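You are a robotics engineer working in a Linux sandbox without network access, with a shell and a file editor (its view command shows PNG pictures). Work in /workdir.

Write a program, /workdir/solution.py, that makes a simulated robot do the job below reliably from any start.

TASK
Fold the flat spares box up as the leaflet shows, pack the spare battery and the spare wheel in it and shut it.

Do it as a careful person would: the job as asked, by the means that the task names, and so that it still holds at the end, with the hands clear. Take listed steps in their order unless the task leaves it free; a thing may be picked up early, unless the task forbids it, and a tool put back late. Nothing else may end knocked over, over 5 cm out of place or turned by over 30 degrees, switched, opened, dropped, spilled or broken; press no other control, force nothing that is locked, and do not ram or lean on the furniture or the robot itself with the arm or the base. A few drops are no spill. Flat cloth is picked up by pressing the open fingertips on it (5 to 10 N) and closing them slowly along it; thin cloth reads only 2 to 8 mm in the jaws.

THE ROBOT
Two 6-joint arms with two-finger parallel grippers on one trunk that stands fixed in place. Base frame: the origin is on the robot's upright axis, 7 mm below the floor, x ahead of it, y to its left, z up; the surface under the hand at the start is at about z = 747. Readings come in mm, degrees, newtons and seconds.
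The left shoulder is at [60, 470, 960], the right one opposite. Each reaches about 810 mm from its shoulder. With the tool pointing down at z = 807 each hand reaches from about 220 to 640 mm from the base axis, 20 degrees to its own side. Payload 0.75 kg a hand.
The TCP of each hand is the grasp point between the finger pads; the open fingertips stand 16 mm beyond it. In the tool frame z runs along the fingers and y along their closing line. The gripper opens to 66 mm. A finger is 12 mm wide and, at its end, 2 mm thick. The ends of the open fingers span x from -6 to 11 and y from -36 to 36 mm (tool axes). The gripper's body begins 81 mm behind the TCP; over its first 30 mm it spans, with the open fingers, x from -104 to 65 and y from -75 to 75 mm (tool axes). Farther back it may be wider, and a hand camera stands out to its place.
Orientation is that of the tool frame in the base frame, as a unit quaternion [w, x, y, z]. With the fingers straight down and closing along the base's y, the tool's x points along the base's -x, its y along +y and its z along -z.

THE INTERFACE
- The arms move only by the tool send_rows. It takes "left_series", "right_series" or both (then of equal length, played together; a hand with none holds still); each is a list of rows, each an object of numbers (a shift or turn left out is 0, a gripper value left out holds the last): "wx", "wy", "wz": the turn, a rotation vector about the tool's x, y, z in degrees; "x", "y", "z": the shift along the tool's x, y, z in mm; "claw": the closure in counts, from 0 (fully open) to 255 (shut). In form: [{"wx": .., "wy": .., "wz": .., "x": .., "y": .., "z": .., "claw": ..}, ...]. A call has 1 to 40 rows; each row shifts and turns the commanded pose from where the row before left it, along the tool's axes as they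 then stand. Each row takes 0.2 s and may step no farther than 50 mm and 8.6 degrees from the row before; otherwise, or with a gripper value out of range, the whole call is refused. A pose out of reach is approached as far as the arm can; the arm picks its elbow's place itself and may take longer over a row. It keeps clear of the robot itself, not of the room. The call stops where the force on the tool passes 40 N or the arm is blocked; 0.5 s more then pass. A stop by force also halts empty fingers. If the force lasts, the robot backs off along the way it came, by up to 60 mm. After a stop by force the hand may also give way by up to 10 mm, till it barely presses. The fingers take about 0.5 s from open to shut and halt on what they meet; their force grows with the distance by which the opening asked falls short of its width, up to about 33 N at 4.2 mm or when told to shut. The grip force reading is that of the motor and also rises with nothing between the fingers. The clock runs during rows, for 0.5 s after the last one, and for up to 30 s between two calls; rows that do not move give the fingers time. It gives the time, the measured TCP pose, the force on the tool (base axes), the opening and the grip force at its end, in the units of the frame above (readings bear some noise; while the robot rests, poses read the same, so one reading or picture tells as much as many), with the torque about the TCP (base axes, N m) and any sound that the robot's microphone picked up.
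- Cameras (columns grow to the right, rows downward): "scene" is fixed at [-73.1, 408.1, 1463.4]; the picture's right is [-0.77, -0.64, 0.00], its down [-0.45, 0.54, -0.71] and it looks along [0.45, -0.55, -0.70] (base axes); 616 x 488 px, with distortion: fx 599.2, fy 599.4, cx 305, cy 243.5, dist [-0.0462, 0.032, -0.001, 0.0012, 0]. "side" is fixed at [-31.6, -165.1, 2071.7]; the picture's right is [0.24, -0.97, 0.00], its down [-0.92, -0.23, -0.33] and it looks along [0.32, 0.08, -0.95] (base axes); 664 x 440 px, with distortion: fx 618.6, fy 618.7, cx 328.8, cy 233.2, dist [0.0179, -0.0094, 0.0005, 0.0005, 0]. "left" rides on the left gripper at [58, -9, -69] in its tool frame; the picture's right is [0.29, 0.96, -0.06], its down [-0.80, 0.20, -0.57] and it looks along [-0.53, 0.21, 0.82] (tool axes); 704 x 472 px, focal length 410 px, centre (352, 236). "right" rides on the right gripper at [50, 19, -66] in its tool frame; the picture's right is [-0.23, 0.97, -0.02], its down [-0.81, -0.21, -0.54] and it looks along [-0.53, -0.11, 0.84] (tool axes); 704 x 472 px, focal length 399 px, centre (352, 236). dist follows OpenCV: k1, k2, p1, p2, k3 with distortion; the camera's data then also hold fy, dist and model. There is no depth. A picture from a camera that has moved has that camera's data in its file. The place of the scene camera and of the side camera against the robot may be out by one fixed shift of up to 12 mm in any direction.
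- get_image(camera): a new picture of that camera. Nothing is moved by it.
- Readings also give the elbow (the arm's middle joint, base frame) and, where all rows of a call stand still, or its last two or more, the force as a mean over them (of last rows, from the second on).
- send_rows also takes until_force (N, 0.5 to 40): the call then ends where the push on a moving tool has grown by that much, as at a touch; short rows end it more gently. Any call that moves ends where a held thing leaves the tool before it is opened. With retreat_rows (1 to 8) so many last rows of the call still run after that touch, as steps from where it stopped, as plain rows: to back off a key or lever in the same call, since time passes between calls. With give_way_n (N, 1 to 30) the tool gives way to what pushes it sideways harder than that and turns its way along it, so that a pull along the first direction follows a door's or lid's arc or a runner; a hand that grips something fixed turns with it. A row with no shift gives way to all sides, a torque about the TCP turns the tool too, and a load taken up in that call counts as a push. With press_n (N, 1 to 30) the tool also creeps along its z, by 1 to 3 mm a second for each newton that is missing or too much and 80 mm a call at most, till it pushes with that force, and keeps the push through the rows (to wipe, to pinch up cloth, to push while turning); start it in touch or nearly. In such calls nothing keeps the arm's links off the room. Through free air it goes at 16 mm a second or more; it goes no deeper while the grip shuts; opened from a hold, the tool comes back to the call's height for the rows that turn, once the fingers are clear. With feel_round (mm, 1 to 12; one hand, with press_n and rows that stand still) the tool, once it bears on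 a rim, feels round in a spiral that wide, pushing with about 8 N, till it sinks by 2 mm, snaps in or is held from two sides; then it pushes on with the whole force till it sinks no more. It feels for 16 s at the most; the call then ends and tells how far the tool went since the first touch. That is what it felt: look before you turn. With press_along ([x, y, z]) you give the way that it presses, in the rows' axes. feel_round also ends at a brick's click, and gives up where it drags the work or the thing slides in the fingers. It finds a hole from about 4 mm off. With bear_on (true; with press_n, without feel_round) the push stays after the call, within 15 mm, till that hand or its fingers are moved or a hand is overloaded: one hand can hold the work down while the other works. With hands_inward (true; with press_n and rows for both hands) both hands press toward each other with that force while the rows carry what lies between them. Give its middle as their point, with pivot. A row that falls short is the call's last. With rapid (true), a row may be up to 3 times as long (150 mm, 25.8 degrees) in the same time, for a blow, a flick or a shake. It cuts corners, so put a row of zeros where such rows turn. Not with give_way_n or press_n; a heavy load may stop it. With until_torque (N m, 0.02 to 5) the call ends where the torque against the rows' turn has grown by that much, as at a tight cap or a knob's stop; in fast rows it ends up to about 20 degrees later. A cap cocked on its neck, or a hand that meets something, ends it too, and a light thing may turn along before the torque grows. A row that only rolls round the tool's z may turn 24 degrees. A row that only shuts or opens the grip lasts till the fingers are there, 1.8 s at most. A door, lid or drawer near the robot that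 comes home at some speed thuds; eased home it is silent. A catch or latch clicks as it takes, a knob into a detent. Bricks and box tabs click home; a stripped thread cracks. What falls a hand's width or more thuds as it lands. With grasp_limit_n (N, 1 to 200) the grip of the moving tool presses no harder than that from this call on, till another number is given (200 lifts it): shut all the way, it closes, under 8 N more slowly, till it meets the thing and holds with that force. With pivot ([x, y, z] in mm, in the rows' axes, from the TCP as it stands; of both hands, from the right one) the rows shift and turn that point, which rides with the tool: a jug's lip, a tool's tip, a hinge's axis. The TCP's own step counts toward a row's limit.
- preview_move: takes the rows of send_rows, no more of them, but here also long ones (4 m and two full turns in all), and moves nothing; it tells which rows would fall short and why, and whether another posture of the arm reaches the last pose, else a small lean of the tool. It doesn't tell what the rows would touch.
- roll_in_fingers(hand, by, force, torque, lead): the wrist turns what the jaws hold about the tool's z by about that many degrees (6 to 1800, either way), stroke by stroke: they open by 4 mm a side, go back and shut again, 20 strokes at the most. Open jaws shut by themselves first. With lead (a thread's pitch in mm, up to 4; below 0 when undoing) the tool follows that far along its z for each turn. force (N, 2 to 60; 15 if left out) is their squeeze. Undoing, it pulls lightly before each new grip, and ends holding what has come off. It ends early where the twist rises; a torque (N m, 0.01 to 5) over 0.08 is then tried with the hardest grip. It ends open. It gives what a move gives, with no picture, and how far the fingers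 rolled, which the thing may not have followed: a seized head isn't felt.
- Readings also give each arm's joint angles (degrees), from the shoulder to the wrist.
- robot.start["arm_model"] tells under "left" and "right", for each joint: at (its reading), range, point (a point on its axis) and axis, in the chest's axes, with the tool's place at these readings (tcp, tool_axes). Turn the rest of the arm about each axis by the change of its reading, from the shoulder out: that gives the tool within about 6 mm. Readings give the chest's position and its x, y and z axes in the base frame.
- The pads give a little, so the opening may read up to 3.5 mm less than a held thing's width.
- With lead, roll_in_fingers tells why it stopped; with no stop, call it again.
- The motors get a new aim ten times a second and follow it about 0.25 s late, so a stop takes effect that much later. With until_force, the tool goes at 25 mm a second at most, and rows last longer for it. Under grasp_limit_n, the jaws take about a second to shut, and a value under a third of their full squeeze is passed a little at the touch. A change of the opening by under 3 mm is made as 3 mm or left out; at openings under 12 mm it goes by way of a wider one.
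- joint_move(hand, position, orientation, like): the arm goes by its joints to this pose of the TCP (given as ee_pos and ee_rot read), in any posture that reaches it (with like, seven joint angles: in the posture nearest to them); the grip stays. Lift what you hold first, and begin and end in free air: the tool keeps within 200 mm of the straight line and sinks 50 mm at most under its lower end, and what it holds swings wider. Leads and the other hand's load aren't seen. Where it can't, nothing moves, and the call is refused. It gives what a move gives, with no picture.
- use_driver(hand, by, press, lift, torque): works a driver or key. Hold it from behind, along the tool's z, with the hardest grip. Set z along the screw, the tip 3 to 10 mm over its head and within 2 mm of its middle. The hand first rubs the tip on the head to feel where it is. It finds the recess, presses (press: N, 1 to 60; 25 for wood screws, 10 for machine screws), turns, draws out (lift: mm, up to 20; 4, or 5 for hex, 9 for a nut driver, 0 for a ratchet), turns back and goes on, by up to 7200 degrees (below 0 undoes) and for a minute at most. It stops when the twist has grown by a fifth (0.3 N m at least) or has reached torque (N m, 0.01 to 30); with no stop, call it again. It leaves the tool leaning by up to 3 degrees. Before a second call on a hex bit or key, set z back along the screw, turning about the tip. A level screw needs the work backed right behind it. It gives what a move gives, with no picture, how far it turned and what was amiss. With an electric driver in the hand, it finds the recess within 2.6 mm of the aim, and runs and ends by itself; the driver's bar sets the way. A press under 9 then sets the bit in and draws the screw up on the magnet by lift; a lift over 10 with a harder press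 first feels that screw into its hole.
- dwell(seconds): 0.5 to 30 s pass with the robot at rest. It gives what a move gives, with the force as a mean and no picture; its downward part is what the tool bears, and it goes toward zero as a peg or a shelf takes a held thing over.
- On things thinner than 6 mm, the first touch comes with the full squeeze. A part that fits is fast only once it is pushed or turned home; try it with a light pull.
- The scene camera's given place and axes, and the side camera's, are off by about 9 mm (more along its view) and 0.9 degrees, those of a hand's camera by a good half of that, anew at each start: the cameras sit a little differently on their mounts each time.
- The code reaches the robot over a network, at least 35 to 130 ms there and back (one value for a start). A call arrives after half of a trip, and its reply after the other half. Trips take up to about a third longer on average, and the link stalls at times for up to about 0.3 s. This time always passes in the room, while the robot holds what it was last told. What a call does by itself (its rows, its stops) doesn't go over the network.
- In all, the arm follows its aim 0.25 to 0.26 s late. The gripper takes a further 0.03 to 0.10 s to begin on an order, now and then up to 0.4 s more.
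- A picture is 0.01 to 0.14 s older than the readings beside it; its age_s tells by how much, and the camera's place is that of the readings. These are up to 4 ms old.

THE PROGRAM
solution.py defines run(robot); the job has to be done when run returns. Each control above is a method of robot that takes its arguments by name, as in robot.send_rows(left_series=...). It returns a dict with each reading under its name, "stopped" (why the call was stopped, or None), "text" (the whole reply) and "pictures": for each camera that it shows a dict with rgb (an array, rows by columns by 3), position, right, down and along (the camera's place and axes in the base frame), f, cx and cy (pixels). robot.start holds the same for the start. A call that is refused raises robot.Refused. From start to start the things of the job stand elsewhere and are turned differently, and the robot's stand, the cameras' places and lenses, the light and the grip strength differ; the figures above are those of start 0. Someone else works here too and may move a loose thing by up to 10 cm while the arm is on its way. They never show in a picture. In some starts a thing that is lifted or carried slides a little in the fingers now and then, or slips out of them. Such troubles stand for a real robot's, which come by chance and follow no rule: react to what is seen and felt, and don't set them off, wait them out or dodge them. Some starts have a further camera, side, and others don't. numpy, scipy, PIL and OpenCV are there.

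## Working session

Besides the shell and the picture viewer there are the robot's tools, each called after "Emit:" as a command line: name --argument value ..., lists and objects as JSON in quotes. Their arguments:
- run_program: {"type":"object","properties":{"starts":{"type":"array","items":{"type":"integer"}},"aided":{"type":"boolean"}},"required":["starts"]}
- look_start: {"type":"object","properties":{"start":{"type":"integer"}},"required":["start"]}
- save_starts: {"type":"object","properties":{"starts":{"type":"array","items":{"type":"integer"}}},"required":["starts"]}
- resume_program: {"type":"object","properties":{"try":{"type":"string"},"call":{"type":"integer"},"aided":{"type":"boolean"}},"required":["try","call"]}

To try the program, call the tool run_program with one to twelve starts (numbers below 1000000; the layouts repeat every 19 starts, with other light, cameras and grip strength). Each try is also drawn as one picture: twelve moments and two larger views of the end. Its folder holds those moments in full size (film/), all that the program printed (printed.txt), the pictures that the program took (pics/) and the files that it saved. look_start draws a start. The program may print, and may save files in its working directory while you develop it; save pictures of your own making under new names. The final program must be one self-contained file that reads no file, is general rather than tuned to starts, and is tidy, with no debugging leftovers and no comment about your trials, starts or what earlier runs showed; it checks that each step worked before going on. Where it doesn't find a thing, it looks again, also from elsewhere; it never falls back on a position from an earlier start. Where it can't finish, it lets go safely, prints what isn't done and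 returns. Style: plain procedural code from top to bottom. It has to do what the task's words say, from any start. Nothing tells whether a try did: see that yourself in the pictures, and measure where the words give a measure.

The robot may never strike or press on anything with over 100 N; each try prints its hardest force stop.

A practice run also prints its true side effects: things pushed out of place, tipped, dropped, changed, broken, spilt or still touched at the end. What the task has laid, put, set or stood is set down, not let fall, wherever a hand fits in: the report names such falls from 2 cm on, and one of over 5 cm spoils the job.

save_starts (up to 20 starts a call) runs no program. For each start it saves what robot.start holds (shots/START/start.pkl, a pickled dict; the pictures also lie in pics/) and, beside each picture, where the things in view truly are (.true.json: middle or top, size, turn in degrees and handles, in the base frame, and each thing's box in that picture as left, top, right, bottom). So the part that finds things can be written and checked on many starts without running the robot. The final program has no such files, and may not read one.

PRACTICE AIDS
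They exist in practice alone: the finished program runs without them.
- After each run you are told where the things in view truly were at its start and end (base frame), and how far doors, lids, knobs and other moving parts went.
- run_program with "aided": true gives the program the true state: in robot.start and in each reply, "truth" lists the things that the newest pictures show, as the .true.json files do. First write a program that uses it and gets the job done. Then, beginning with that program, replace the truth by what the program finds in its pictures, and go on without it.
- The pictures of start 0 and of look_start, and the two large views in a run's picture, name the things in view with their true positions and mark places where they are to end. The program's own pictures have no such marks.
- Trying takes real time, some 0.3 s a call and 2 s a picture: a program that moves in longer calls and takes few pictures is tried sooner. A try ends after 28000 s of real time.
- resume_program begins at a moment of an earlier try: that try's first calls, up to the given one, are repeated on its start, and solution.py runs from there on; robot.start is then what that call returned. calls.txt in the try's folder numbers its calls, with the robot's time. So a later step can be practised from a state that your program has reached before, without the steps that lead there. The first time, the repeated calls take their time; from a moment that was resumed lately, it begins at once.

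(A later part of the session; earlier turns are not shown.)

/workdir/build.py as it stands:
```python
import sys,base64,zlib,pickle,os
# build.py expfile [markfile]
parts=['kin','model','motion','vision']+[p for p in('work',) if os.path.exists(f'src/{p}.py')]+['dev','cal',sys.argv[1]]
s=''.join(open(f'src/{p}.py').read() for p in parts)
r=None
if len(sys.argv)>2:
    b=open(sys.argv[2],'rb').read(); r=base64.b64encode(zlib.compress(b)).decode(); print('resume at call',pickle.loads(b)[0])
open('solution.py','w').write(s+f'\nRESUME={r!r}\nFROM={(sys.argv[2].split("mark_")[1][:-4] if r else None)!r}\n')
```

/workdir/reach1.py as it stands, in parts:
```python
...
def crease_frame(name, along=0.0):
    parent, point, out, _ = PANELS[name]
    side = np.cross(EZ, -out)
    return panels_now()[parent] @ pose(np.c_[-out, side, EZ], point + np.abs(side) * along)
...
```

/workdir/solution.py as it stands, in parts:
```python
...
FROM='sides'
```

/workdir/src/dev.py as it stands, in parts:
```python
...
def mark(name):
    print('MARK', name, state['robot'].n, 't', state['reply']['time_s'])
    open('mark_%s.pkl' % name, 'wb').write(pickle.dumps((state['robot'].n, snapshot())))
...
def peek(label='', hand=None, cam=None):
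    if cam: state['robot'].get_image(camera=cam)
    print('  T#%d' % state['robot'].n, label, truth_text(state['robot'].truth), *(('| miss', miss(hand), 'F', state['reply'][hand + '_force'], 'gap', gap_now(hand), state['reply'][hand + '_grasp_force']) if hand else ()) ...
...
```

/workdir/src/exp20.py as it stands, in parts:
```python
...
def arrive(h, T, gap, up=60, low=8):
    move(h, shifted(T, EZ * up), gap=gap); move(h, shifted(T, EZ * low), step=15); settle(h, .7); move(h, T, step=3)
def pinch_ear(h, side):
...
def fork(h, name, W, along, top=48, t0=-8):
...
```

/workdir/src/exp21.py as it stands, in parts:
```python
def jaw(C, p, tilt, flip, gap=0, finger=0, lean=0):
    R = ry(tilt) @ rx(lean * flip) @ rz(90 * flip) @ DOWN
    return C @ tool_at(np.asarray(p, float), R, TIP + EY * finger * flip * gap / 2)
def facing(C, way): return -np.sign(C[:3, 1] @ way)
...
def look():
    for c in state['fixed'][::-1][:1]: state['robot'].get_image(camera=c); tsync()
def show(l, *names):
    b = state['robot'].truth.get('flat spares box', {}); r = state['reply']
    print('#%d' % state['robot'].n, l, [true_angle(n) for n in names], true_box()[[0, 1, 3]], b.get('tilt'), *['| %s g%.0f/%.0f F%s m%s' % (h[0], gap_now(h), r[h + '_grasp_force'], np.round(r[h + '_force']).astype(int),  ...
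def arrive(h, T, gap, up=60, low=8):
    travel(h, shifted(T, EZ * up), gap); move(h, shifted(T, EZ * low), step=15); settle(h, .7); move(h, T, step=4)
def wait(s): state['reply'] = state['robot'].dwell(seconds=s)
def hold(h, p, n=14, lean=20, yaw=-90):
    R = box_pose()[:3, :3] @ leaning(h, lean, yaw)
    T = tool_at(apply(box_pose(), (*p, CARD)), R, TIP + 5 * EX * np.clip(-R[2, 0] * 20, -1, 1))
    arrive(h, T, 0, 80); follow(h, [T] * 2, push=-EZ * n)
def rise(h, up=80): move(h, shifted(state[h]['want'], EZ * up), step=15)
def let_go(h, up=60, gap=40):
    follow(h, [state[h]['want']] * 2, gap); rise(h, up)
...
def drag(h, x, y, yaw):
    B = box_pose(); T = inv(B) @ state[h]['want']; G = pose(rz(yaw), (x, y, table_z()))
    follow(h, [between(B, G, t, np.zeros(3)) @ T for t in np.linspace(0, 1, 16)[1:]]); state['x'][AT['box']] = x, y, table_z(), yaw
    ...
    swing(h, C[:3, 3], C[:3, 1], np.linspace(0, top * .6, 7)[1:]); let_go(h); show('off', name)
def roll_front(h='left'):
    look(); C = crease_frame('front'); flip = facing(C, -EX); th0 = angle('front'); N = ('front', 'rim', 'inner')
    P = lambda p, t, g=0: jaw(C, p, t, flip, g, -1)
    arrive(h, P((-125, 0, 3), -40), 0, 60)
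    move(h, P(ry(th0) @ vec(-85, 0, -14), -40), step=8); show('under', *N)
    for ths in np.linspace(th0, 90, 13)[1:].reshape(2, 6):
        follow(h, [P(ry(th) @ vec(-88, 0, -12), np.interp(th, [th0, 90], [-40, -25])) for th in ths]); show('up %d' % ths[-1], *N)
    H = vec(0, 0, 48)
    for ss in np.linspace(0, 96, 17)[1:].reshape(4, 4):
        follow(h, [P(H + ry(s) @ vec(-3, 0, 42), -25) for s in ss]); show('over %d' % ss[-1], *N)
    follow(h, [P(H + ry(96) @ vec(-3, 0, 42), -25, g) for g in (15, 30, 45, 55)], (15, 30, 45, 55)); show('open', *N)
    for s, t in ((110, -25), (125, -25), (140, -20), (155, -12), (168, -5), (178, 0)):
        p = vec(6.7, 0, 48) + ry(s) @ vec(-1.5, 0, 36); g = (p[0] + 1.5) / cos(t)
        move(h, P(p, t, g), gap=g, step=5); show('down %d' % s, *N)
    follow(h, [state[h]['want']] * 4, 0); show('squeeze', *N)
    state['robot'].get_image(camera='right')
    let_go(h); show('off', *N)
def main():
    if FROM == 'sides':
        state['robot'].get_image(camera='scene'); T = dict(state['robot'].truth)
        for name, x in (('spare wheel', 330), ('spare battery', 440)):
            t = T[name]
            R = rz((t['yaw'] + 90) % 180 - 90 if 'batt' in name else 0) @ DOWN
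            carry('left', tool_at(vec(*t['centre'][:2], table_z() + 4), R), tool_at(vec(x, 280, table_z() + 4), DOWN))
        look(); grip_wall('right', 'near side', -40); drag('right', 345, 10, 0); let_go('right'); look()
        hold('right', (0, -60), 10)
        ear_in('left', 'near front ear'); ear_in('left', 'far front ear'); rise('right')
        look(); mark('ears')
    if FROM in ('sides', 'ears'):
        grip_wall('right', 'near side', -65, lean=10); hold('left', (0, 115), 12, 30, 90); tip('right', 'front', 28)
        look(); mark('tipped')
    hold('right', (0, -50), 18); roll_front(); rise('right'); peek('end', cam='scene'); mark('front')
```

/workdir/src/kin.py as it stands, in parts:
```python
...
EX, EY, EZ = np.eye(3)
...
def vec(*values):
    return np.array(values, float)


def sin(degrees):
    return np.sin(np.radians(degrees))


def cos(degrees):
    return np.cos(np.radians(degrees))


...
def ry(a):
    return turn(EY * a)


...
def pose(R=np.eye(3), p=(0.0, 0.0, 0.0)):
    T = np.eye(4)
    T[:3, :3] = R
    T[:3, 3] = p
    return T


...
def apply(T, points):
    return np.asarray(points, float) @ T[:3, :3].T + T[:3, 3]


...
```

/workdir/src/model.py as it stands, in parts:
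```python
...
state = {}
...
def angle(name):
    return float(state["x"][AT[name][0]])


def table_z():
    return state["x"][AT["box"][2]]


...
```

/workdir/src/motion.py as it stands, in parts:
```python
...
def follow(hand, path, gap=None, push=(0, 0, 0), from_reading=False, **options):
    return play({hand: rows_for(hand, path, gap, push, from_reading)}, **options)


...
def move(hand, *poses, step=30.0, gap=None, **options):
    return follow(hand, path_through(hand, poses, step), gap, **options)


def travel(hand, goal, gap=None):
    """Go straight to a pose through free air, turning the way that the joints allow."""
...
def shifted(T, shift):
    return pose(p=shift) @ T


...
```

```bash
cd /workdir && python3 - <<'E'
s=open('src/exp21.py').read()
s=s.replace("    move(h, shifted(T, EZ * up), gap=gap); move","    travel(h, shifted(T, EZ * up), gap); move")
s=s.replace("drag('right', 360, -20, 0)","drag('right', 345, 10, 0)")
open('src/exp21.py','w').write(s)
E
python3 build.py exp21 runs/037_start10/mark_sides.pkl
```

```text
resume at call 188
```

Emit:
resume_program --try "037_start10" --call 188 --aided true

```text
start 10: the program ran to its end; ended at 633 s after 131 calls; force stops 1, the hardest at 40 N; side effects: none; picture: runs/039_start10/film.png
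truly, at the start (base frame, mm): flat spares box middle [390.0, -187.0, 735.0], turned 179.0 degrees; spare battery middle [449.0, 105.0, 743.0], turned -31.0 degrees; flat spares box inside top [390.0, -189.0, 737.0], turned 179.0 degrees; spare wheel middle [343.0, 54.0, 743.0], turned -85.0 degrees; flat spares box right side middle [274.0, -185.0, 735.0], turned to 0.0 degrees (shut 90.0, open 0.0); flat spares box right front ear middle [276.0, -63.0, 735.0], turned to -0.0 degrees (shut 90.0, open 0.0); flat spares box front wall middle [392.0, -66.0, 735.0], turned to -0.0 degrees (shut 90.0, open 0.0); flat spares box wall top middle [392.0, -39.0, 735.0], turned to -0.0 degrees (shut 90.0, open 0.0); flat spares box right back ear middle [272.0, -305.0, 735.0], turned to 0.0 degrees (shut 90.0, open 0.0); flat spares box back wall middle [388.0, -308.0, 735.0], turned to -0.0 degrees (shut 90.0, open 0.0); flat spares box inner wall middle [392.0, -12.0, 735.0], turned to 0.0 degrees (shut 90.0, open 0.0); flat spares box left side middle [505.0, -189.0, 735.0], turned to 0.0 degrees (shut 90.0, open 0.0); flat spares box left front ear middle [507.0, -66.0, 735.0], turned to -0.0 degrees (shut 90.0, open 0.0); flat spares box left back ear middle [503.0, -309.0, 735.0], turned to 0.0 degrees (shut 90.0, open 0.0); flat spares box right lid wing middle [280.0, -425.0, 735.0], turned to 0.0 degrees (shut 90.0, open 0.0); flat spares box lid middle [386.0, -423.0, 735.0], turned to 0.0 degrees (shut 90.0, open 0.0)
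truly, at the end (base frame, mm): flat spares box middle [347.0, 41.0, 736.0], turned 180.0 degrees; spare battery middle [443.0, 281.0, 743.0], turned 0.0 degrees; flat spares box inside top [347.0, 40.0, 737.0], turned 180.0 degrees; spare wheel middle [328.0, 282.0, 743.0], turned -83.0 degrees; flat spares box inner wall middle [348.0, 153.0, 799.0], turned to 48.1 degrees (shut 90.0, open 0.0); flat spares box wall top middle [348.0, 168.0, 777.0], turned to 28.6 degrees (shut 90.0, open 0.0); flat spares box front wall middle [348.0, 153.0, 755.0], turned to 52.6 degrees (shut 90.0, open 0.0); flat spares box left front ear middle [416.0, 139.0, 765.0], turned to 80.2 degrees (shut 90.0, open 0.0); flat spares box right front ear middle [281.0, 139.0, 764.0], turned to 81.6 degrees (shut 90.0, open 0.0); flat spares box back wall middle [347.0, -79.0, 735.0], turned to -0.0 degrees (shut 90.0, open 0.0); flat spares box right back ear middle [255.0, -78.0, 760.0], turned to 7.5 degrees (shut 90.0, open 0.0); flat spares box left back ear middle [439.0, -79.0, 760.0], turned to 9.3 degrees (shut 90.0, open 0.0); flat spares box left side middle [444.0, 41.0, 759.0], turned to 77.7 degrees (shut 90.0, open 0.0); flat spares box right side middle [252.0, 42.0, 759.0], turned to 81.2 degrees (shut 90.0, open 0.0); flat spares box lid middle [346.0, -195.0, 735.0], turned to 0.0 degrees (shut 90.0, open 0.0); flat spares box right lid wing middle [241.0, -198.0, 736.0], turned to 0.4 degrees (shut 90.0, open 0.0)
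truly, parts that move: flat spares box right side turns from 90 (shut) to 0 (open) degrees: 0 at the start, 0 to 92 on the way, 81.2 at the end; flat spares box right front ear turns from 90 (shut) to 0 (open) degrees: -0 at the start, -2 to 140.1 on the way, 81.6 at the end; flat spares box front wall turns from 90 (shut) to 0 (open) degrees: -0 at the start, -0 to 96 on the way, 52.6 at the end; flat spares box wall top turns from 90 (shut) to 0 (open) degrees: -0 at the start, -0.5 to 55.4 on the way, 28.6 at the end; flat spares box right back ear turns from 90 (shut) to 0 (open) degrees: 0 at the start, 0 to 7.5 on the way, 7.5 at the end; flat spares box back wall turns from 90 (shut) to 0 (open) degrees: -0 at the start, -2.3 to 2 on the way, -0 at the end; flat spares box inner wall turns from 90 (shut) to 0 (open) degrees: 0 at the start, -0.5 to 89.3 on the way, 48.1 at the end; flat spares box left side turns from 90 (shut) to 0 (open) degrees: 0 at the start, 0 to 92.1 on the way, 77.7 at the end
```

```bash
cd /workdir && cat $(ls -d runs/* | tail -1)/out.txt
```

```text
grip 51.5 12.3
grip 33.5 11.9
#241 grip [-2.0] [347.4  10.6  -0.3] 0 | l g2/21 F[-1 -3 10] m[1 0 2] | r g0/16 F[-2 -4 14] m[0 2 1]
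#243 in [140.1] [347.4  10.8  -0.5] 0 | l g2/20 F[-3 11  7] m[1 3 2] | r g0/16 F[-1 -5 15] m[0 2 1]
#246 off [81.6] [347.4  10.8  -0.5] 0 | l g30/0 F[ 0  0 -6] m[1 0 0] | r g0/17 F[-1 -5 15] m[0 2 1]
#252 grip [-0.3] [347.4  11.   -0.5] 0 | l g2/21 F[-10   8   2] m[-1  2 -4] | r g0/16 F[-2 -4 14] m[0 2 1]
#254 in [137.8] [347.2  11.4  -0.1] 0 | l g2/21 F[-13  14   1] m[-2  1 -3] | r g0/16 F[-3 -3 14] m[0 2 1]
#257 off [80.2] [347.4  11.4  -0.3] 0 | l g30/0 F[-1  0 -6] m[ 0 -1 -1] | r g0/16 F[-1 -3 14] m[0 2 1]
MARK ears 259 t 532.6
#276 tip [8.8] [345.4  11.6  -0.3] 9 | l g0/16 F[-3  4 20] m[ 1 -1  1] | r g2/21 F[ -5 -12   2] m[ 0 -1 -1]
#277 tip [17.7] [345.4  15.   -0.5] 18 | l g0/16 F[-3  2 19] m[ 1 -1  1] | r g2/21 F[ -6 -15   2] m[ 0 -3 -2]
#278 tip [27.0] [345.4  21.   -0.5] 27 | l g0/17 F[-2  2 20] m[ 1 -1  1] | r g2/21 F[ -5 -20   0] m[ 0 -3 -1]
#280 back [15.4] [345.4  14.   -0.5] 15 | l g0/16 F[-4  4 21] m[ 1 -1  1] | r g2/21 F[ 5 12 -5] m[ 0 -3 -3]
#284 off [11.9] [345.2  13.   -0.6] 0 | l g0/17 F[-1  0 -7] m[ 2  1 -4] | r g40/0 F[-1 -2 -6] m[-1 -1 -2]
MARK tipped 285 t 582.0
#300 under [11.0, -0.5, -0.5] [345.4  13.4  -0.3] 0 | l g0/16 F[-10  16   7] m[-1 10 -4] | r g0/17 F[ 2  0 23] m[0 0 0]
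#301 up 50 [39.8, 7.6, 6.4] [345.4  13.4  -0.3] 0 | l g0/16 F[-1  2 -8] m[ 0  4 -2] | r g0/16 F[ 2  2 20] m[0 0 1]
#302 up 90 [75.7, 7.8, 6.8] [345.4  13.4  -0.3] 0 | l g0/16 F[-7  8  2] m[ 1  3 -2] | r g0/16 F[ 2  2 21] m[0 0 1]
#303 over 24 [92.1, 9.1, 7.3] [345.4  13.4  -0.3] 0 | l g0/16 F[-6  9  4] m[ 2  3 -1] | r g0/16 F[ 2  2 21] m[0 0 1]
#304 over 48 [95.1, 24.0, 12.7] [345.6  13.4  -0.3] 0 | l g0/16 F[-7 10  6] m[2 2 1] | r g0/17 F[ 3  2 20] m[0 0 1]
#305 over 72 [95.3, 48.1, 12.7] [345.6  13.4  -0.3] 0 | l g0/16 F[-7  9  7] m[2 1 3] | r g0/17 F[ 3  2 20] m[0 0 1]
#306 over 96 [96.0, 46.5, 25.7] [346.2  12.2  -0.6] 0 | l g0/16 F[-10  18  24] m[ 4  0 14] | r g0/17 F[ 2  1 22] m[ 1 -1  0]
#307 open [61.9, 54.7, 56.9] [346.2  12.2  -0.6] 0 | l g52/0 F[  0 -12  14] m[  3 -19  32] | r g0/17 F[ 2  2 21] m[ 1 -1  0]
   #308 stopped in row 2 (left hand): the force on the tool passed its limit at 40 N (the readings
#308 down 110 [61.6, 55.4, 64.9] [346.2  12.2  -0.6] 0 | l g46/0 F[-2  0  4] m[0 0 0] | r g0/16 F[0 0 4] m[0 0 0]
#309 down 125 [68.2, 49.1, 71.9] [346.4  12.2  -0.8] 0 | l g39/0 F[-13   6  35] m[  5 -18  38] | r g0/16 F[1 2 0] m[0 0 0]
#310 down 140 [71.5, 45.9, 76.3] [346.8  11.8  -0.6] 0 | l g32/0 F[-16   7  31] m[  5 -21  38] | r g0/16 F[1 2 1] m[0 0 0]
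#311 down 155 [73.6, 45.3, 77.3] [346.8  11.8  -0.6] 0 | l g23/0 F[-12   2  24] m[  5 -24  35] | r g0/16 F[0 1 2] m[0 0 0]
#312 down 168 [75.0, 45.4, 77.5] [346.8  11.8  -0.6] 0 | l g15/0 F[-8 -1 20] m[  5 -25  33] | r g0/16 F[0 2 2] m[0 0 0]
#313 down 178 [75.1, 45.4, 77.6] [346.8  11.8  -0.6] 0 | l g8/0 F[-7 -1 19] m[  5 -25  33] | r g0/17 F[1 2 1] m[0 0 0]
#314 squeeze [79.3, 44.2, 80.9] [346.8  12.4  -0.8] 0 | l g0/15 F[-3 -5 19] m[  5 -22  29] | r g0/16 F[1 2 2] m[0 0 0]
#317 off [54.8, 28.6, 49.0] [347.4  41.6  -0.3] 0 | l g40/0 F[ 0  0 -7] m[ 1 -3  7] | r g0/16 F[2 0 0] m[0 0 0]
  T#319 end box [347.0, 41.0, 736.0] 0.0 tilt 0 inner 48.1, rim 28.6, front 52.6, far front ear 80.2, near front ear 81.6, near back ear 7.5, far back ear 9.3, far side 77.7, near side 81.2
MARK front 319 t 633.0
```

View /workdir/runs/039_start10/film.png

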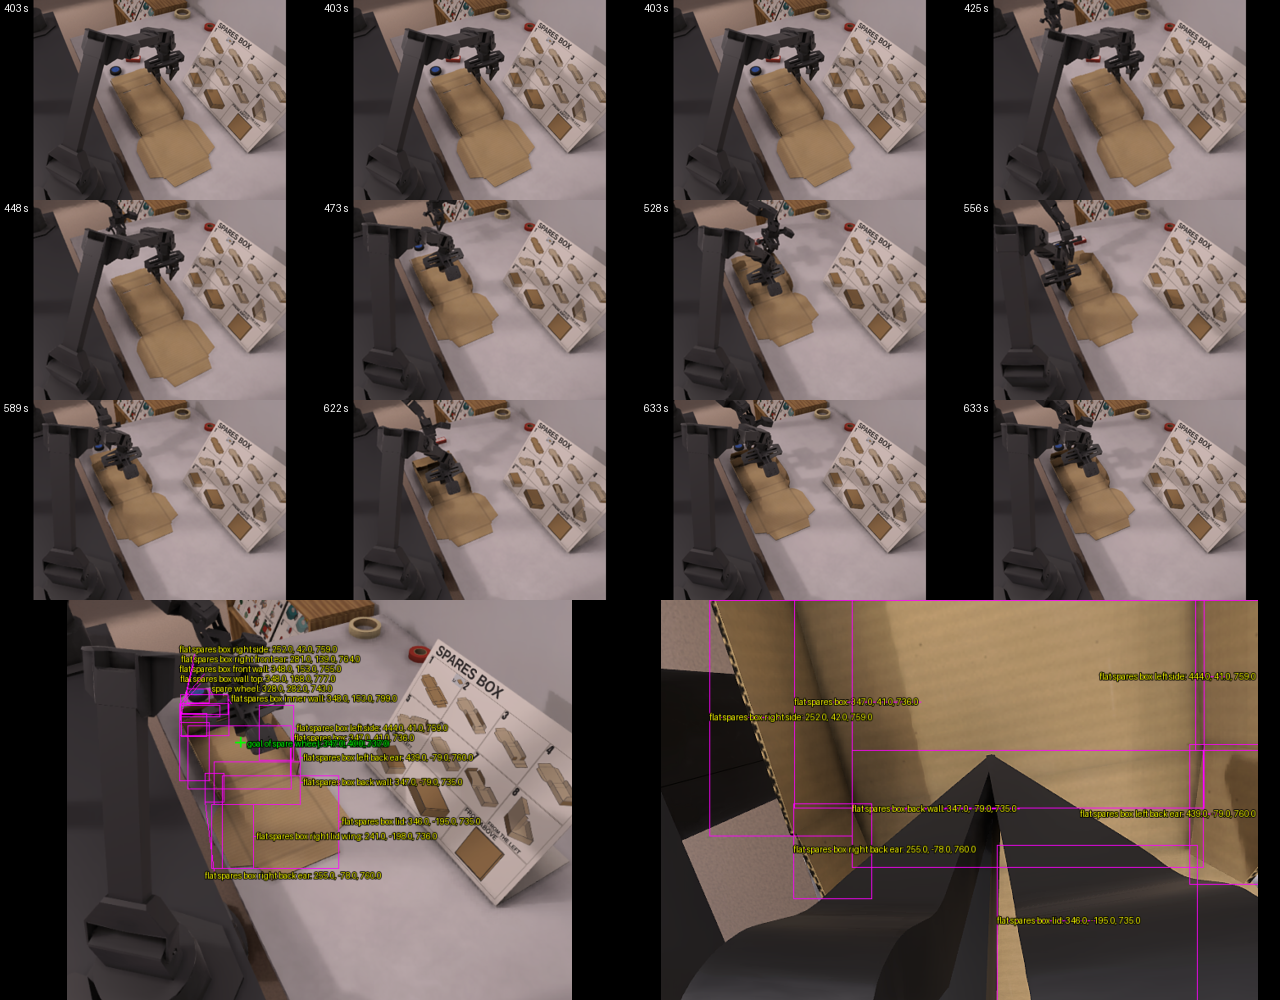

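```bash
cd /workdir && ls runs/039_start10/pics runs/039_start10/film; cat mont.py
```

```text
runs/039_start10/film:
00_403s.png
01_403s.png
02_403s.png
03_425s.png
04_448s.png
05_473s.png
06_528s.png
07_556s.png
08_589s.png
09_622s.png
10_633s.png
11_633s.png

runs/039_start10/pics:
229_scene.json
229_scene.png
230_scene.json
230_scene.png
260_side.json
260_side.png
270_side.json
270_side.png
280_side.json
280_side.png
292_side.json
292_side.png
305_side.json
305_side.png
332_side.json
332_side.png
342_side.json
342_side.png
364_right.json
364_right.png
368_scene.json
368_scene.png
import sys
from PIL import Image, ImageDraw
# usage: mont.py out cols scale [-r] files
out,cols,sc=sys.argv[1],int(sys.argv[2]),float(sys.argv[3]); fs=sys.argv[4:]
rot=fs[0]=='-r'
if rot: fs=fs[1:]
ims=[]
for f in fs:
    im=Image.open(f).convert('RGB')
    if rot and ('left' in f or 'right' in f): im=im.rotate(180)
    im=im.resize((int(im.width*sc),int(im.height*sc)),Image.LANCZOS)
    ImageDraw.Draw(im).text((3,3),f.split('/')[-1],fill=(0,255,0)); ims.append(im)
w=max(i.width for i in ims);h=max(i.height for i in ims)
W=Image.new('RGB',(w*cols,h*((len(ims)+cols-1)//cols)))
for i,im in enumerate(ims): W.paste(im,(w*(i%cols),h*(i//cols)))
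W.save(out)
```

```bash
cd /workdir && python3 - <<'E'
s=open('src/exp21.py').read()
a=s.index('def roll_front'); b=s.index('def main')
s=s[:a]+'''def roll_front(h='left'):
    look(); C = crease_frame('front'); flip = facing(C, -EX); th0 = angle('front'); N = ('front', 'rim', 'inner', 'near side', 'far side', 'near front ear', 'far front ear')
    P = lambda p, t, g=0: jaw(C, p, t, flip, g, -1)
    arrive(h, P((-125, 0, 5), -40), 0, 60)
    move(h, P(ry(th0) @ vec(-96, 0, -14), -40), step=8); show('under', *N)
    for ths in np.linspace(th0, 90, 13)[1:].reshape(2, 6):
        gs = np.interp(ths, [35, 80], [0, 58])
        follow(h, [P(ry(th) @ vec(-90, 0, np.interp(th, [th0, 50], [-14, -3])), np.interp(th, [th0, 90], [-40, -25]), g) for th, g in zip(ths, gs)], gs); show('up %d' % ths[-1], *N)
    H = vec(0, 0, 48)
    for ss in np.linspace(0, 96, 19)[1:].reshape(6, 3):
        follow(h, [P(H + ry(s) @ vec(-3, 0, 45), -25, 58) for s in ss]); show('over %d' % ss[-1], *N)
    state['robot'].get_image(camera='left')
    for s, t in ((110, -25), (125, -25), (140, -20), (155, -12), (168, -5), (178, 0)):
        p = vec(6.7, 0, 48) + ry(s) @ vec(-1.5, 0, 36); g = (p[0] + 1.5) / cos(t)
        move(h, P(p, t, g), gap=g, step=5); show('down %d' % s, *N)
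    follow(h, [state[h]['want']] * 4, 0); show('squeeze', *N)
    state['robot'].get_image(camera='left')
    let_go(h); show('off', *N)
    state['robot'].get_image(camera='left')
'''+s[b:]
open('src/exp21.py','w').write(s)
E
python3 build.py exp21 runs/039_start10/mark_tipped.pkl
```

```text
resume at call 285
```

Emit:
resume_program --try "039_start10" --call 285 --aided true

```text
start 10: the program ran to its end; ended at 633 s after 37 calls; force stops 1, the hardest at 40 N; side effects: none; picture: runs/040_start10/film.png
truly, at the start (base frame, mm): flat spares box middle [390.0, -187.0, 735.0], turned 179.0 degrees; spare battery middle [449.0, 105.0, 743.0], turned -31.0 degrees; flat spares box inside top [390.0, -189.0, 737.0], turned 179.0 degrees; spare wheel middle [343.0, 54.0, 743.0], turned -85.0 degrees; flat spares box right side middle [274.0, -185.0, 735.0], turned to 0.0 degrees (shut 90.0, open 0.0); flat spares box right front ear middle [276.0, -63.0, 735.0], turned to -0.0 degrees (shut 90.0, open 0.0); flat spares box front wall middle [392.0, -66.0, 735.0], turned to -0.0 degrees (shut 90.0, open 0.0); flat spares box wall top middle [392.0, -39.0, 735.0], turned to -0.0 degrees (shut 90.0, open 0.0); flat spares box right back ear middle [272.0, -305.0, 735.0], turned to 0.0 degrees (shut 90.0, open 0.0); flat spares box back wall middle [388.0, -308.0, 735.0], turned to -0.0 degrees (shut 90.0, open 0.0); flat spares box inner wall middle [392.0, -12.0, 735.0], turned to 0.0 degrees (shut 90.0, open 0.0); flat spares box left side middle [505.0, -189.0, 735.0], turned to 0.0 degrees (shut 90.0, open 0.0); flat spares box left front ear middle [507.0, -66.0, 735.0], turned to -0.0 degrees (shut 90.0, open 0.0); flat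 spares box left back ear middle [503.0, -309.0, 735.0], turned to 0.0 degrees (shut 90.0, open 0.0); flat spares box right lid wing middle [280.0, -425.0, 735.0], turned to 0.0 degrees (shut 90.0, open 0.0); flat spares box lid middle [386.0, -423.0, 735.0], turned to 0.0 degrees (shut 90.0, open 0.0)
truly, at the end (base frame, mm): flat spares box middle [349.0, 12.0, 736.0], turned 179.0 degrees; spare battery middle [443.0, 281.0, 743.0], turned 0.0 degrees; flat spares box inside top [349.0, 10.0, 737.0], turned 179.0 degrees; spare wheel middle [329.0, 281.0, 743.0], turned -84.0 degrees; flat spares box inner wall middle [352.0, 120.0, 796.0], turned to 59.0 degrees (shut 90.0, open 0.0); flat spares box wall top middle [352.0, 137.0, 778.0], turned to 27.4 degrees (shut 90.0, open 0.0); flat spares box front wall middle [352.0, 122.0, 755.0], turned to 53.6 degrees (shut 90.0, open 0.0); flat spares box right front ear middle [285.0, 110.0, 764.0], turned to 81.6 degrees (shut 90.0, open 0.0); flat spares box left front ear middle [420.0, 108.0, 765.0], turned to 80.2 degrees (shut 90.0, open 0.0); flat spares box back wall middle [347.0, -109.0, 735.0], turned to -0.0 degrees (shut 90.0, open 0.0); flat spares box right side middle [254.0, 13.0, 759.0], turned to 81.2 degrees (shut 90.0, open 0.0); flat spares box left side middle [446.0, 10.0, 759.0], turned to 77.7 degrees (shut 90.0, open 0.0); flat spares box right back ear middle [255.0, -107.0, 760.0], turned to 7.4 degrees (shut 90.0, open 0.0); flat spares box left back ear middle [439.0, -110.0, 760.0], turned to 9.2 degrees (shut 90.0, open 0.0); flat spares box lid middle [344.0, -225.0, 735.0], turned to -0.0 degrees (shut 90.0, open 0.0); flat spares box right lid wing middle [239.0, -226.0, 736.0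], turned to 0.4 degrees (shut 90.0, open 0.0)
truly, parts that move: flat spares box right side turns from 90 (shut) to 0 (open) degrees: 0 at the start, 0 to 89.9 on the way, 81.2 at the end; flat spares box right front ear turns from 90 (shut) to 0 (open) degrees: -0 at the start, -2 to 140.1 on the way, 81.6 at the end; flat spares box front wall turns from 90 (shut) to 0 (open) degrees: -0 at the start, -0 to 94.6 on the way, 53.6 at the end; flat spares box wall top turns from 90 (shut) to 0 (open) degrees: -0 at the start, -0 to 56.6 on the way, 27.4 at the end; flat spares box right back ear turns from 90 (shut) to 0 (open) degrees: 0 at the start, 0 to 7.4 on the way, 7.4 at the end; flat spares box back wall turns from 90 (shut) to 0 (open) degrees: -0 at the start, -2.3 to 2 on the way, -0 at the end; flat spares box inner wall turns from 90 (shut) to 0 (open) degrees: 0 at the start, 0 to 113 on the way, 59 at the end; flat spares box left side turns from 90 (shut) to 0 (open) degrees: 0 at the start, 0 to 87 on the way, 77.7 at the end
```

```bash
cd /workdir && R=$(ls -d runs/* | tail -1); cat $R/out.txt; python3 mont.py m.png 2 0.9 $R/pics/*left.png $R/pics/*scene.png
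```

```text
#300 under [11.9, 0.5, 0.7, 81.2, 75.7, 81.3, 79.7] [345.2  13.   -0.6] 0 | l g0/16 F[-4  4  5] m[-3  2 -1] | r g0/17 F[ 5  6 18] m[1 2 0]
#301 up 50 [41.9, 11.0, 9.9, 81.2, 75.7, 81.3, 79.7] [345.6  12.4  -0.9] 0 | l g20/0 F[-3  4 -6] m[-2  2 -3] | r g0/17 F[ 5  4 20] m[1 1 0]
#302 up 90 [83.0, 7.5, 6.5, 79.3, 74.6, 87.9, 87.3] [345.6  12.4  -0.9] 0 | l g58/0 F[-9  8  3] m[ 0  1 -2] | r g0/16 F[ 6  4 21] m[1 1 0]
#303 over 16 [90.7, 7.0, 5.9, 79.3, 74.6, 91.2, 91.6] [345.6  12.4  -0.9] 0 | l g58/0 F[-6  8  4] m[ 1  2 -1] | r g0/17 F[ 5  4 20] m[1 1 0]
#304 over 32 [93.4, 12.7, 10.6, 79.1, 74.5, 108.6, 102.4] [345.6  12.4  -0.9] 0 | l g58/0 F[-7  9  4] m[0 3 0] | r g0/16 F[ 6  4 19] m[1 1 0]
#305 over 48 [94.4, 24.3, 13.0, 78.7, 74.5, 117.5, 106.3] [345.6  12.4  -0.9] 0 | l g58/0 F[-6  8  6] m[0 2 1] | r g0/16 F[ 5  4 19] m[1 1 0]
#306 over 64 [94.5, 43.0, 13.0, 78.6, 75.0, 117.5, 109.0] [345.6  12.4  -0.9] 0 | l g59/0 F[-6  7  8] m[0 1 1] | r g0/16 F[ 6  5 20] m[1 1 0]
#307 over 80 [94.4, 56.6, 13.2, 78.5, 78.8, 117.1, 115.0] [345.6  12.4  -0.9] 0 | l g59/1 F[-6  7  8] m[0 1 3] | r g0/17 F[ 5  6 20] m[1 1 0]
#308 over 96 [94.6, 48.1, 30.0, 79.2, 79.5, 116.9, 115.6] [345.6  12.2  -0.8] 0 | l g57/0 F[-9 17 22] m[ 1  0 12] | r g0/16 F[ 6  3 18] m[1 1 0]
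#310 down 110 [93.9, 47.1, 35.4, 80.1, 80.3, 117.0, 115.7] [345.8  12.   -0.6] 0 | l g47/0 F[-12  20  28] m[ 2 -3 18] | r g0/16 F[ 4  2 20] m[1 0 0]
   #311 stopped in row 2 (left hand): the force on the tool passed its limit at 40 N (the readings
#311 down 125 [91.8, 50.8, 36.9, 81.9, 82.0, 115.5, 114.3] [346.2  11.6  -0.8] 0 | l g50/3 F[-1  0  3] m[0 0 0] | r g0/16 F[-3 -4 10] m[0 0 0]
#312 down 140 [92.4, 52.3, 38.5, 83.6, 83.6, 111.6, 111.7] [349.4   1.8  -1.4] 0 | l g35/1 F[-12  14  24] m[  7 -13  30] | r g0/17 F[1 1 1] m[0 0 0]
#313 down 155 [91.9, 47.6, 47.7, 84.2, 84.2, 110.6, 110.6] [349.6   1.8  -1.4] 0 | l g32/14 F[-13  12  25] m[  7 -16  33] | r g0/16 F[1 2 0] m[0 0 0]
#314 down 168 [91.6, 33.4, 68.1, 84.5, 84.5, 107.9, 108.0] [349.6   1.8  -1.4] 0 | l g30/21 F[-9  6 22] m[  7 -19  35] | r g0/17 F[2 1 1] m[0 0 0]
#315 down 178 [91.4, 25.1, 80.0, 84.8, 84.8, 105.9, 105.9] [349.6   1.8  -1.4] 0 | l g28/21 F[-8  4 22] m[  7 -21  35] | r g0/16 F[1 1 1] m[0 0 0]
#316 squeeze [89.4, 53.9, 112.2, 86.9, 86.9, 89.5, 89.5] [349.6   1.8  -1.4] 0 | l g12/21 F[-3  2 13] m[  7 -12  21] | r g0/16 F[0 1 1] m[0 0 0]
#319 off [53.6, 27.4, 59.0, 81.2, 77.7, 81.6, 80.3] [349.2  11.6  -1.1] 0 | l g40/0 F[ 2 -3 -6] m[ 3 -2  8] | r g0/16 F[1 1 1] m[0 0 0]
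  T#322 end box [349.0, 12.0, 736.0] -1.0 tilt 0 inner 59.0, rim 27.4, front 53.6, near front ear 81.6, far front ear 80.2, near side 81.2, far side 77.7, near back ear 7.4, far back ear 9.2
MARK front 322 t 632.5
```

View /workdir/m.png

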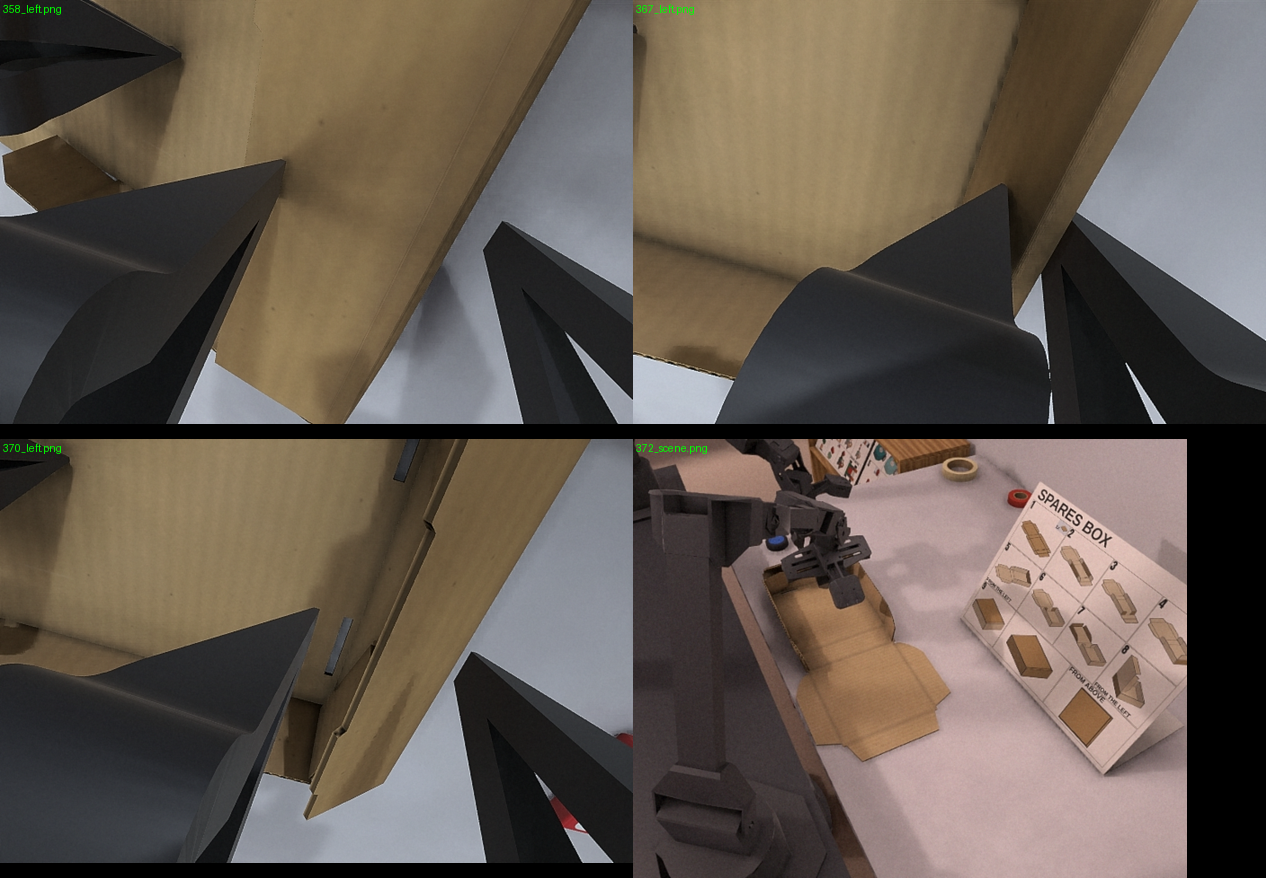

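```bash
cd /workdir && python3 - <<'E'
s=open('src/exp21.py').read()
a=s.index('    H = vec(0, 0, 48)'); b=s.index('def main')
s=s[:a]+'''    for ss in np.linspace(0, 96, 19)[1:].reshape(6, 3):
        follow(h, [P(vec(np.interp(s, [30, 70], [0, -9]), 0, 48) + ry(s) @ vec(-3, 0, 42), -25, 58) for s in ss]); show('over %d' % ss[-1], *N)
    for s, t, x in ((110, -25, -8), (125, -25, -6), (140, -18, -4), (155, -10, -3), (168, -4, -2), (178, 0, -1)):
        p = vec(6.7 + x, 0, 48) + ry(s) @ vec(-1.5, 0, 35); g = (p[0] + 1.5 - x) / cos(t)
        move(h, P(p, t, g), gap=g, step=5, push=C[:3, :3] @ ry(s) @ EX * 8 * (0, 0, 1)); show('down %d' % s, *N)
    follow(h, [state[h]['want']] * 4, 0); show('squeeze', *N)
    state['robot'].get_image(camera='left')
    let_go(h); show('off', *N)
    state['robot'].get_image(camera='left')
'''+s[b:]
open('src/exp21.py','w').write(s)
E
python3 build.py exp21 runs/039_start10/mark_tipped.pkl
```

```text
resume at call 285
```

Emit:
resume_program --try "039_start10" --call 285 --aided true

```text
start 10: the program ran to its end; ended at 635 s after 38 calls; force stops 0; side effects: none; picture: runs/041_start10/film.png
truly, at the start (base frame, mm): flat spares box middle [390.0, -187.0, 735.0], turned 179.0 degrees; spare battery middle [449.0, 105.0, 743.0], turned -31.0 degrees; flat spares box inside top [390.0, -189.0, 737.0], turned 179.0 degrees; spare wheel middle [343.0, 54.0, 743.0], turned -85.0 degrees; flat spares box right side middle [274.0, -185.0, 735.0], turned to 0.0 degrees (shut 90.0, open 0.0); flat spares box right front ear middle [276.0, -63.0, 735.0], turned to -0.0 degrees (shut 90.0, open 0.0); flat spares box front wall middle [392.0, -66.0, 735.0], turned to -0.0 degrees (shut 90.0, open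 0.0); flat spares box wall top middle [392.0, -39.0, 735.0], turned to -0.0 degrees (shut 90.0, open 0.0); flat spares box right back ear middle [272.0, -305.0, 735.0], turned to 0.0 degrees (shut 90.0, open 0.0); flat spares box back wall middle [388.0, -308.0, 735.0], turned to -0.0 degrees (shut 90.0, open 0.0); flat spares box inner wall middle [392.0, -12.0, 735.0], turned to 0.0 degrees (shut 90.0, open 0.0); flat spares box left side middle [505.0, -189.0, 735.0], turned to 0.0 degrees (shut 90.0, open 0.0); flat spares box left front ear middle [507.0, -66.0, 735.0], turned to -0.0 degrees (shut 90.0, open 0.0); flat spares box left back ear middle [503.0, -309.0, 735.0], turned to 0.0 degrees (shut 90.0, open 0.0); flat spares box right lid wing middle [280.0, -425.0, 735.0], turned to 0.0 degrees (shut 90.0, open 0.0); flat spares box lid middle [386.0, -423.0, 735.0], turned to 0.0 degrees (shut 90.0, open 0.0)
truly, at the end (base frame, mm): flat spares box middle [344.0, 12.0, 736.0], turned 179.0 degrees; spare battery middle [443.0, 281.0, 743.0], turned 0.0 degrees; flat spares box inside top [344.0, 10.0, 737.0], turned 179.0 degrees; spare wheel middle [330.0, 280.0, 743.0], turned -83.0 degrees; flat spares box inner wall middle [346.0, 117.0, 795.0], turned to 37.9 degrees (shut 90.0, open 0.0); flat spares box wall top middle [346.0, 136.0, 777.0], turned to 51.4 degrees (shut 90.0, open 0.0); flat spares box front wall middle [346.0, 123.0, 755.0], turned to 52.8 degrees (shut 90.0, open 0.0); flat spares box left front ear middle [414.0, 109.0, 765.0], turned to 80.2 degrees (shut 90.0, open 0.0); flat spares box right front ear middle [279.0, 110.0, 764.0], turned to 81.6 degrees (shut 90.0, open 0.0); flat spares box back wall middle [343.0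, -109.0, 735.0], turned to -0.0 degrees (shut 90.0, open 0.0); flat spares box right side middle [249.0, 13.0, 759.0], turned to 81.2 degrees (shut 90.0, open 0.0); flat spares box right back ear middle [251.0, -107.0, 760.0], turned to 7.4 degrees (shut 90.0, open 0.0); flat spares box left side middle [441.0, 10.0, 759.0], turned to 77.7 degrees (shut 90.0, open 0.0); flat spares box left back ear middle [435.0, -109.0, 760.0], turned to 9.2 degrees (shut 90.0, open 0.0); flat spares box lid middle [342.0, -225.0, 735.0], turned to -0.0 degrees (shut 90.0, open 0.0); flat spares box right lid wing middle [236.0, -227.0, 736.0], turned to 0.4 degrees (shut 90.0, open 0.0)
truly, parts that move: flat spares box right side turns from 90 (shut) to 0 (open) degrees: 0 at the start, 0 to 89.4 on the way, 81.2 at the end; flat spares box right front ear turns from 90 (shut) to 0 (open) degrees: -0 at the start, -0 to 120.6 on the way, 81.6 at the end; flat spares box front wall turns from 90 (shut) to 0 (open) degrees: -0 at the start, -0 to 94.8 on the way, 52.8 at the end; flat spares box wall top turns from 90 (shut) to 0 (open) degrees: -0 at the start, -0 to 92.7 on the way, 51.4 at the end; flat spares box right back ear turns from 90 (shut) to 0 (open) degrees: 0 at the start, 0 to 7.4 on the way, 7.4 at the end; flat spares box back wall turns from 90 (shut) to 0 (open) degrees: -0 at the start, -0.1 to -0 on the way, -0 at the end; flat spares box inner wall turns from 90 (shut) to 0 (open) degrees: 0 at the start, 0 to 70.2 on the way, 37.9 at the end; flat spares box left side turns from 90 (shut) to 0 (open) degrees: 0 at the start, 0 to 89.6 on the way, 77.7 at the end
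```

```bash
cd /workdir && R=$(ls -d runs/* | tail -1); cat $R/out.txt
```

```text
#302 under [11.9, 0.5, 0.7, 81.2, 75.7, 81.3, 79.7] [345.2  13.   -0.6] 0 | l g0/16 F[-6  3  5] m[-1  2 -2] | r g0/17 F[-1 -2 18] m[0 1 0]
#303 up 50 [43.6, 9.3, 8.3, 81.2, 75.7, 81.3, 79.7] [345.4  12.6  -0.9] 0 | l g20/0 F[ 0  2 -7] m[-1  2 -2] | r g0/16 F[-1 -2 21] m[1 0 0]
#304 up 90 [82.6, 7.7, 6.7, 79.3, 74.6, 87.8, 87.2] [345.4  12.6  -0.9] 0 | l g57/0 F[-7  7  3] m[ 1  2 -1] | r g0/16 F[-1 -2 20] m[1 0 0]
#305 over 16 [89.7, 7.4, 6.4, 79.3, 74.6, 89.9, 90.2] [345.4  12.6  -0.9] 0 | l g57/0 F[-6  9  2] m[ 1  3 -1] | r g0/16 F[-1 -4 21] m[1 0 0]
#306 over 32 [93.6, 11.8, 9.6, 79.1, 74.5, 108.8, 103.0] [345.4  12.6  -0.9] 0 | l g57/0 F[-6 10  4] m[ 1  4 -1] | r g0/16 F[-1 -2 21] m[1 0 0]
#307 over 48 [94.8, 19.4, 12.6, 78.6, 74.5, 120.6, 107.8] [345.4  12.6  -0.9] 0 | l g58/0 F[-6  8  7] m[1 2 2] | r g0/17 F[-1 -3 20] m[1 0 0]
#308 over 64 [94.8, 33.3, 12.8, 78.4, 74.3, 120.3, 107.7] [345.4  12.6  -0.9] 0 | l g58/1 F[-6  6  8] m[ 2 -1  4] | r g0/16 F[ 0  0 20] m[1 0 0]
#309 over 80 [94.0, 49.3, 12.8, 78.3, 76.2, 111.7, 111.0] [345.4  12.6  -0.9] 0 | l g59/1 F[-5  5 10] m[ 2 -2  7] | r g0/16 F[ 0 -1 20] m[1 0 0]
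#310 over 96 [93.7, 54.6, 22.1, 80.7, 80.0, 112.4, 114.9] [345.4  12.6  -0.9] 0 | l g58/0 F[-6  9 17] m[ 3 -4 11] | r g0/16 F[ 0 -2 18] m[1 0 0]
#311 down 110 [91.5, 67.4, 25.8, 86.7, 86.9, 111.9, 115.2] [345.4  12.6  -0.9] 0 | l g47/3 F[-8 11 23] m[ 2 -4 11] | r g0/16 F[ 0 -1 18] m[1 0 0]
#312 down 125 [91.5, 67.7, 27.2, 87.3, 87.7, 112.1, 115.5] [345.4  12.4  -0.9] 0 | l g42/1 F[-9 14 34] m[ 3 -6 19] | r g0/16 F[ 1 -3 18] m[1 0 0]
#313 down 140 [91.3, 58.7, 44.7, 88.5, 89.6, 110.4, 114.0] [345.6  12.4  -0.9] 0 | l g37/7 F[-14  15  32] m[ 2 -7 22] | r g0/16 F[ 0 -1 18] m[1 0 0]
#314 down 155 [88.6, 92.7, 64.6, 89.4, 89.4, 89.5, 89.5] [345.6  12.4  -0.9] 0 | l g26/2 F[-5  5  6] m[ 0 -1  0] | r g0/17 F[-1 -3 21] m[0 0 0]
#315 down 168 [88.7, 92.1, 68.7, 89.4, 89.4, 89.5, 89.5] [345.4  12.8  -0.8] 0 | l g20/11 F[-7  4  5] m[-1 -4  2] | r g0/16 F[ 0 -1 18] m[0 1 1]
#316 down 178 [88.7, 91.7, 69.4, 89.4, 89.4, 89.5, 89.5] [345.4  12.8  -0.8] 0 | l g20/21 F[-6  4  4] m[-1 -6  3] | r g0/16 F[ 0 -1 19] m[0 1 1]
#317 squeeze [88.7, 91.1, 70.2, 89.4, 89.3, 89.5, 89.5] [345.4  12.8  -0.8] 0 | l g20/20 F[-7  5  5] m[-1 -6  3] | r g0/16 F[ 0  0 19] m[0 1 1]
#320 off [53.0, 51.5, 37.9, 81.3, 77.9, 81.8, 80.4] [345.4  12.8  -0.8] 0 | l g40/0 F[-1  1 -6] m[ 0 -1 -1] | r g0/16 F[-1 -3 17] m[0 1 1]
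  T#323 end box [344.0, 12.0, 736.0] -1.0 tilt 0 inner 37.9, rim 51.4, front 52.8, far front ear 80.2, near front ear 81.6, near side 81.2, near back ear 7.4, far side 77.7, far back ear 9.2
MARK front 323 t 634.6
```

```bash
cd /workdir && python3 - <<'E'
s=open('src/exp21.py').read()
a=s.index('def roll_front')
s=s[:a]+'''def fork(h, name, W, along, top, camera, push=3, names=None):
    look(); th0 = angle(name); N = names or (name,)
    C = crease_frame(name, along); flip = facing(C, camera)
    d = min(21, apply(C, ry(th0) @ vec(-W, 0, 0))[2] - table_z() - 2.5)
    def gap(f): return d * cos(f) / sin(f) + 3 / sin(f) - 0.1 * d
    def P(th, t, g, out=0): return jaw(C, ry(th) @ vec(-W, 0, -1.5) + ry(t) @ vec(0.1 * d - out, 0, -d), t, flip, g, 1)
    f0 = 33; t0 = th0 - f0; g0 = gap(f0)
    arrive(h, shifted(P(th0, t0, g0 + 24), C[:3, 0] * (-14, -14, 0)), g0 + 24); show('down d %.0f' % d, *N)
    follow(h, [P(th0, t0, g0)] * 3, 0, grasp_limit_n=9); show('shut', *N)
    for ks, n in zip(np.linspace(0, 1, 17)[1:].reshape(4, 4), (12, 16, 20, 28)):
        ts = t0 + (top - 84 - t0) * np.minimum(ks * 1.3, 1); fs = np.interp(ks, [0, 0.3, 1], [f0, f0 + 6, 84])
        follow(h, [P(f + t, t, gap(f)) for f, t in zip(fs, ts)], 0, -EZ * push, grasp_limit_n=n); show('fork %d' % (fs[-1] + ts[-1]), *N)
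    follow(h, [P(th, th - 88, 3) for th in np.linspace(top, top * .55, 7)], 0); show('back', *N)
    follow(h, [state[h]['want']] * 2, 40, grasp_limit_n=200); move(h, state[h]['want'] @ pose(p=-EZ * 40)); show('off', *N)
N = ('front', 'rim', 'inner', 'near side', 'far side', 'near front ear', 'far front ear')
def roll_front(h='left'):
    look(); C = crease_frame('front'); flip = facing(C, -EX)
    P = lambda p, t, g=0: jaw(C, p, t, flip, g, -1)
    def spot(f, r, i, d=40, off=3): return ry(f) @ (-48 * EX + ry(r) @ (-6.7 * EX + ry(i) @ vec(-d, 0, -off)))
    a0 = vec(angle('front'), angle('rim'), angle('inner'))
    arrive(h, P(spot(*a0) - 18 * EX, -35), 0, 60); show('behind', *N)
    move(h, P(spot(*a0), -35), step=8)
    for a, g in (((24, 10, 76), 0), ((45, 10, 78), 30), ((70, 10, 78), 56), ((89, 12, 80), 56), ((89, 30, 84), 52)):
        move(h, P(spot(*a), -25, g), gap=g, step=7); show('to %s' % (a,), *N)
    for a, t in (((89, 45, 84), -20), ((89, 58, 84), -12), ((89, 65, 90), -4)):
        p = spot(*a, 40, 1.5); g = (p[0] + 2) / cos(t)
        move(h, P(p, t, g), gap=g - 3, step=5, push=-EZ * 6); show('to %s' % (a,), *N)
    follow(h, [jaw(C, (3.3, 0, 9), 0, flip)] * 4, 0); show('squeeze', *N)
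    wait(3); show('wait', *N)
    for n in (10, 20, 30): follow(h, [state[h]['want']] * 2, 0, -EZ * n); show('push %d' % n, *N)
    state['robot'].get_image(camera='left')
    let_go(h); show('off', *N)
    state['robot'].get_image(camera='left')
def main():
    if FROM == 'tipped':
        fork('left', 'inner', 46, 0, 105, -EX, 10, N[:3]); look(); mark('hook')
    hold('right', (0, -50), 18); roll_front(); rise('right'); peek('end', cam='scene'); mark('front')
'''
open('src/exp22.py','w').write(s)
E
python3 build.py exp22 runs/039_start10/mark_tipped.pkl
```

```text
resume at call 285
```

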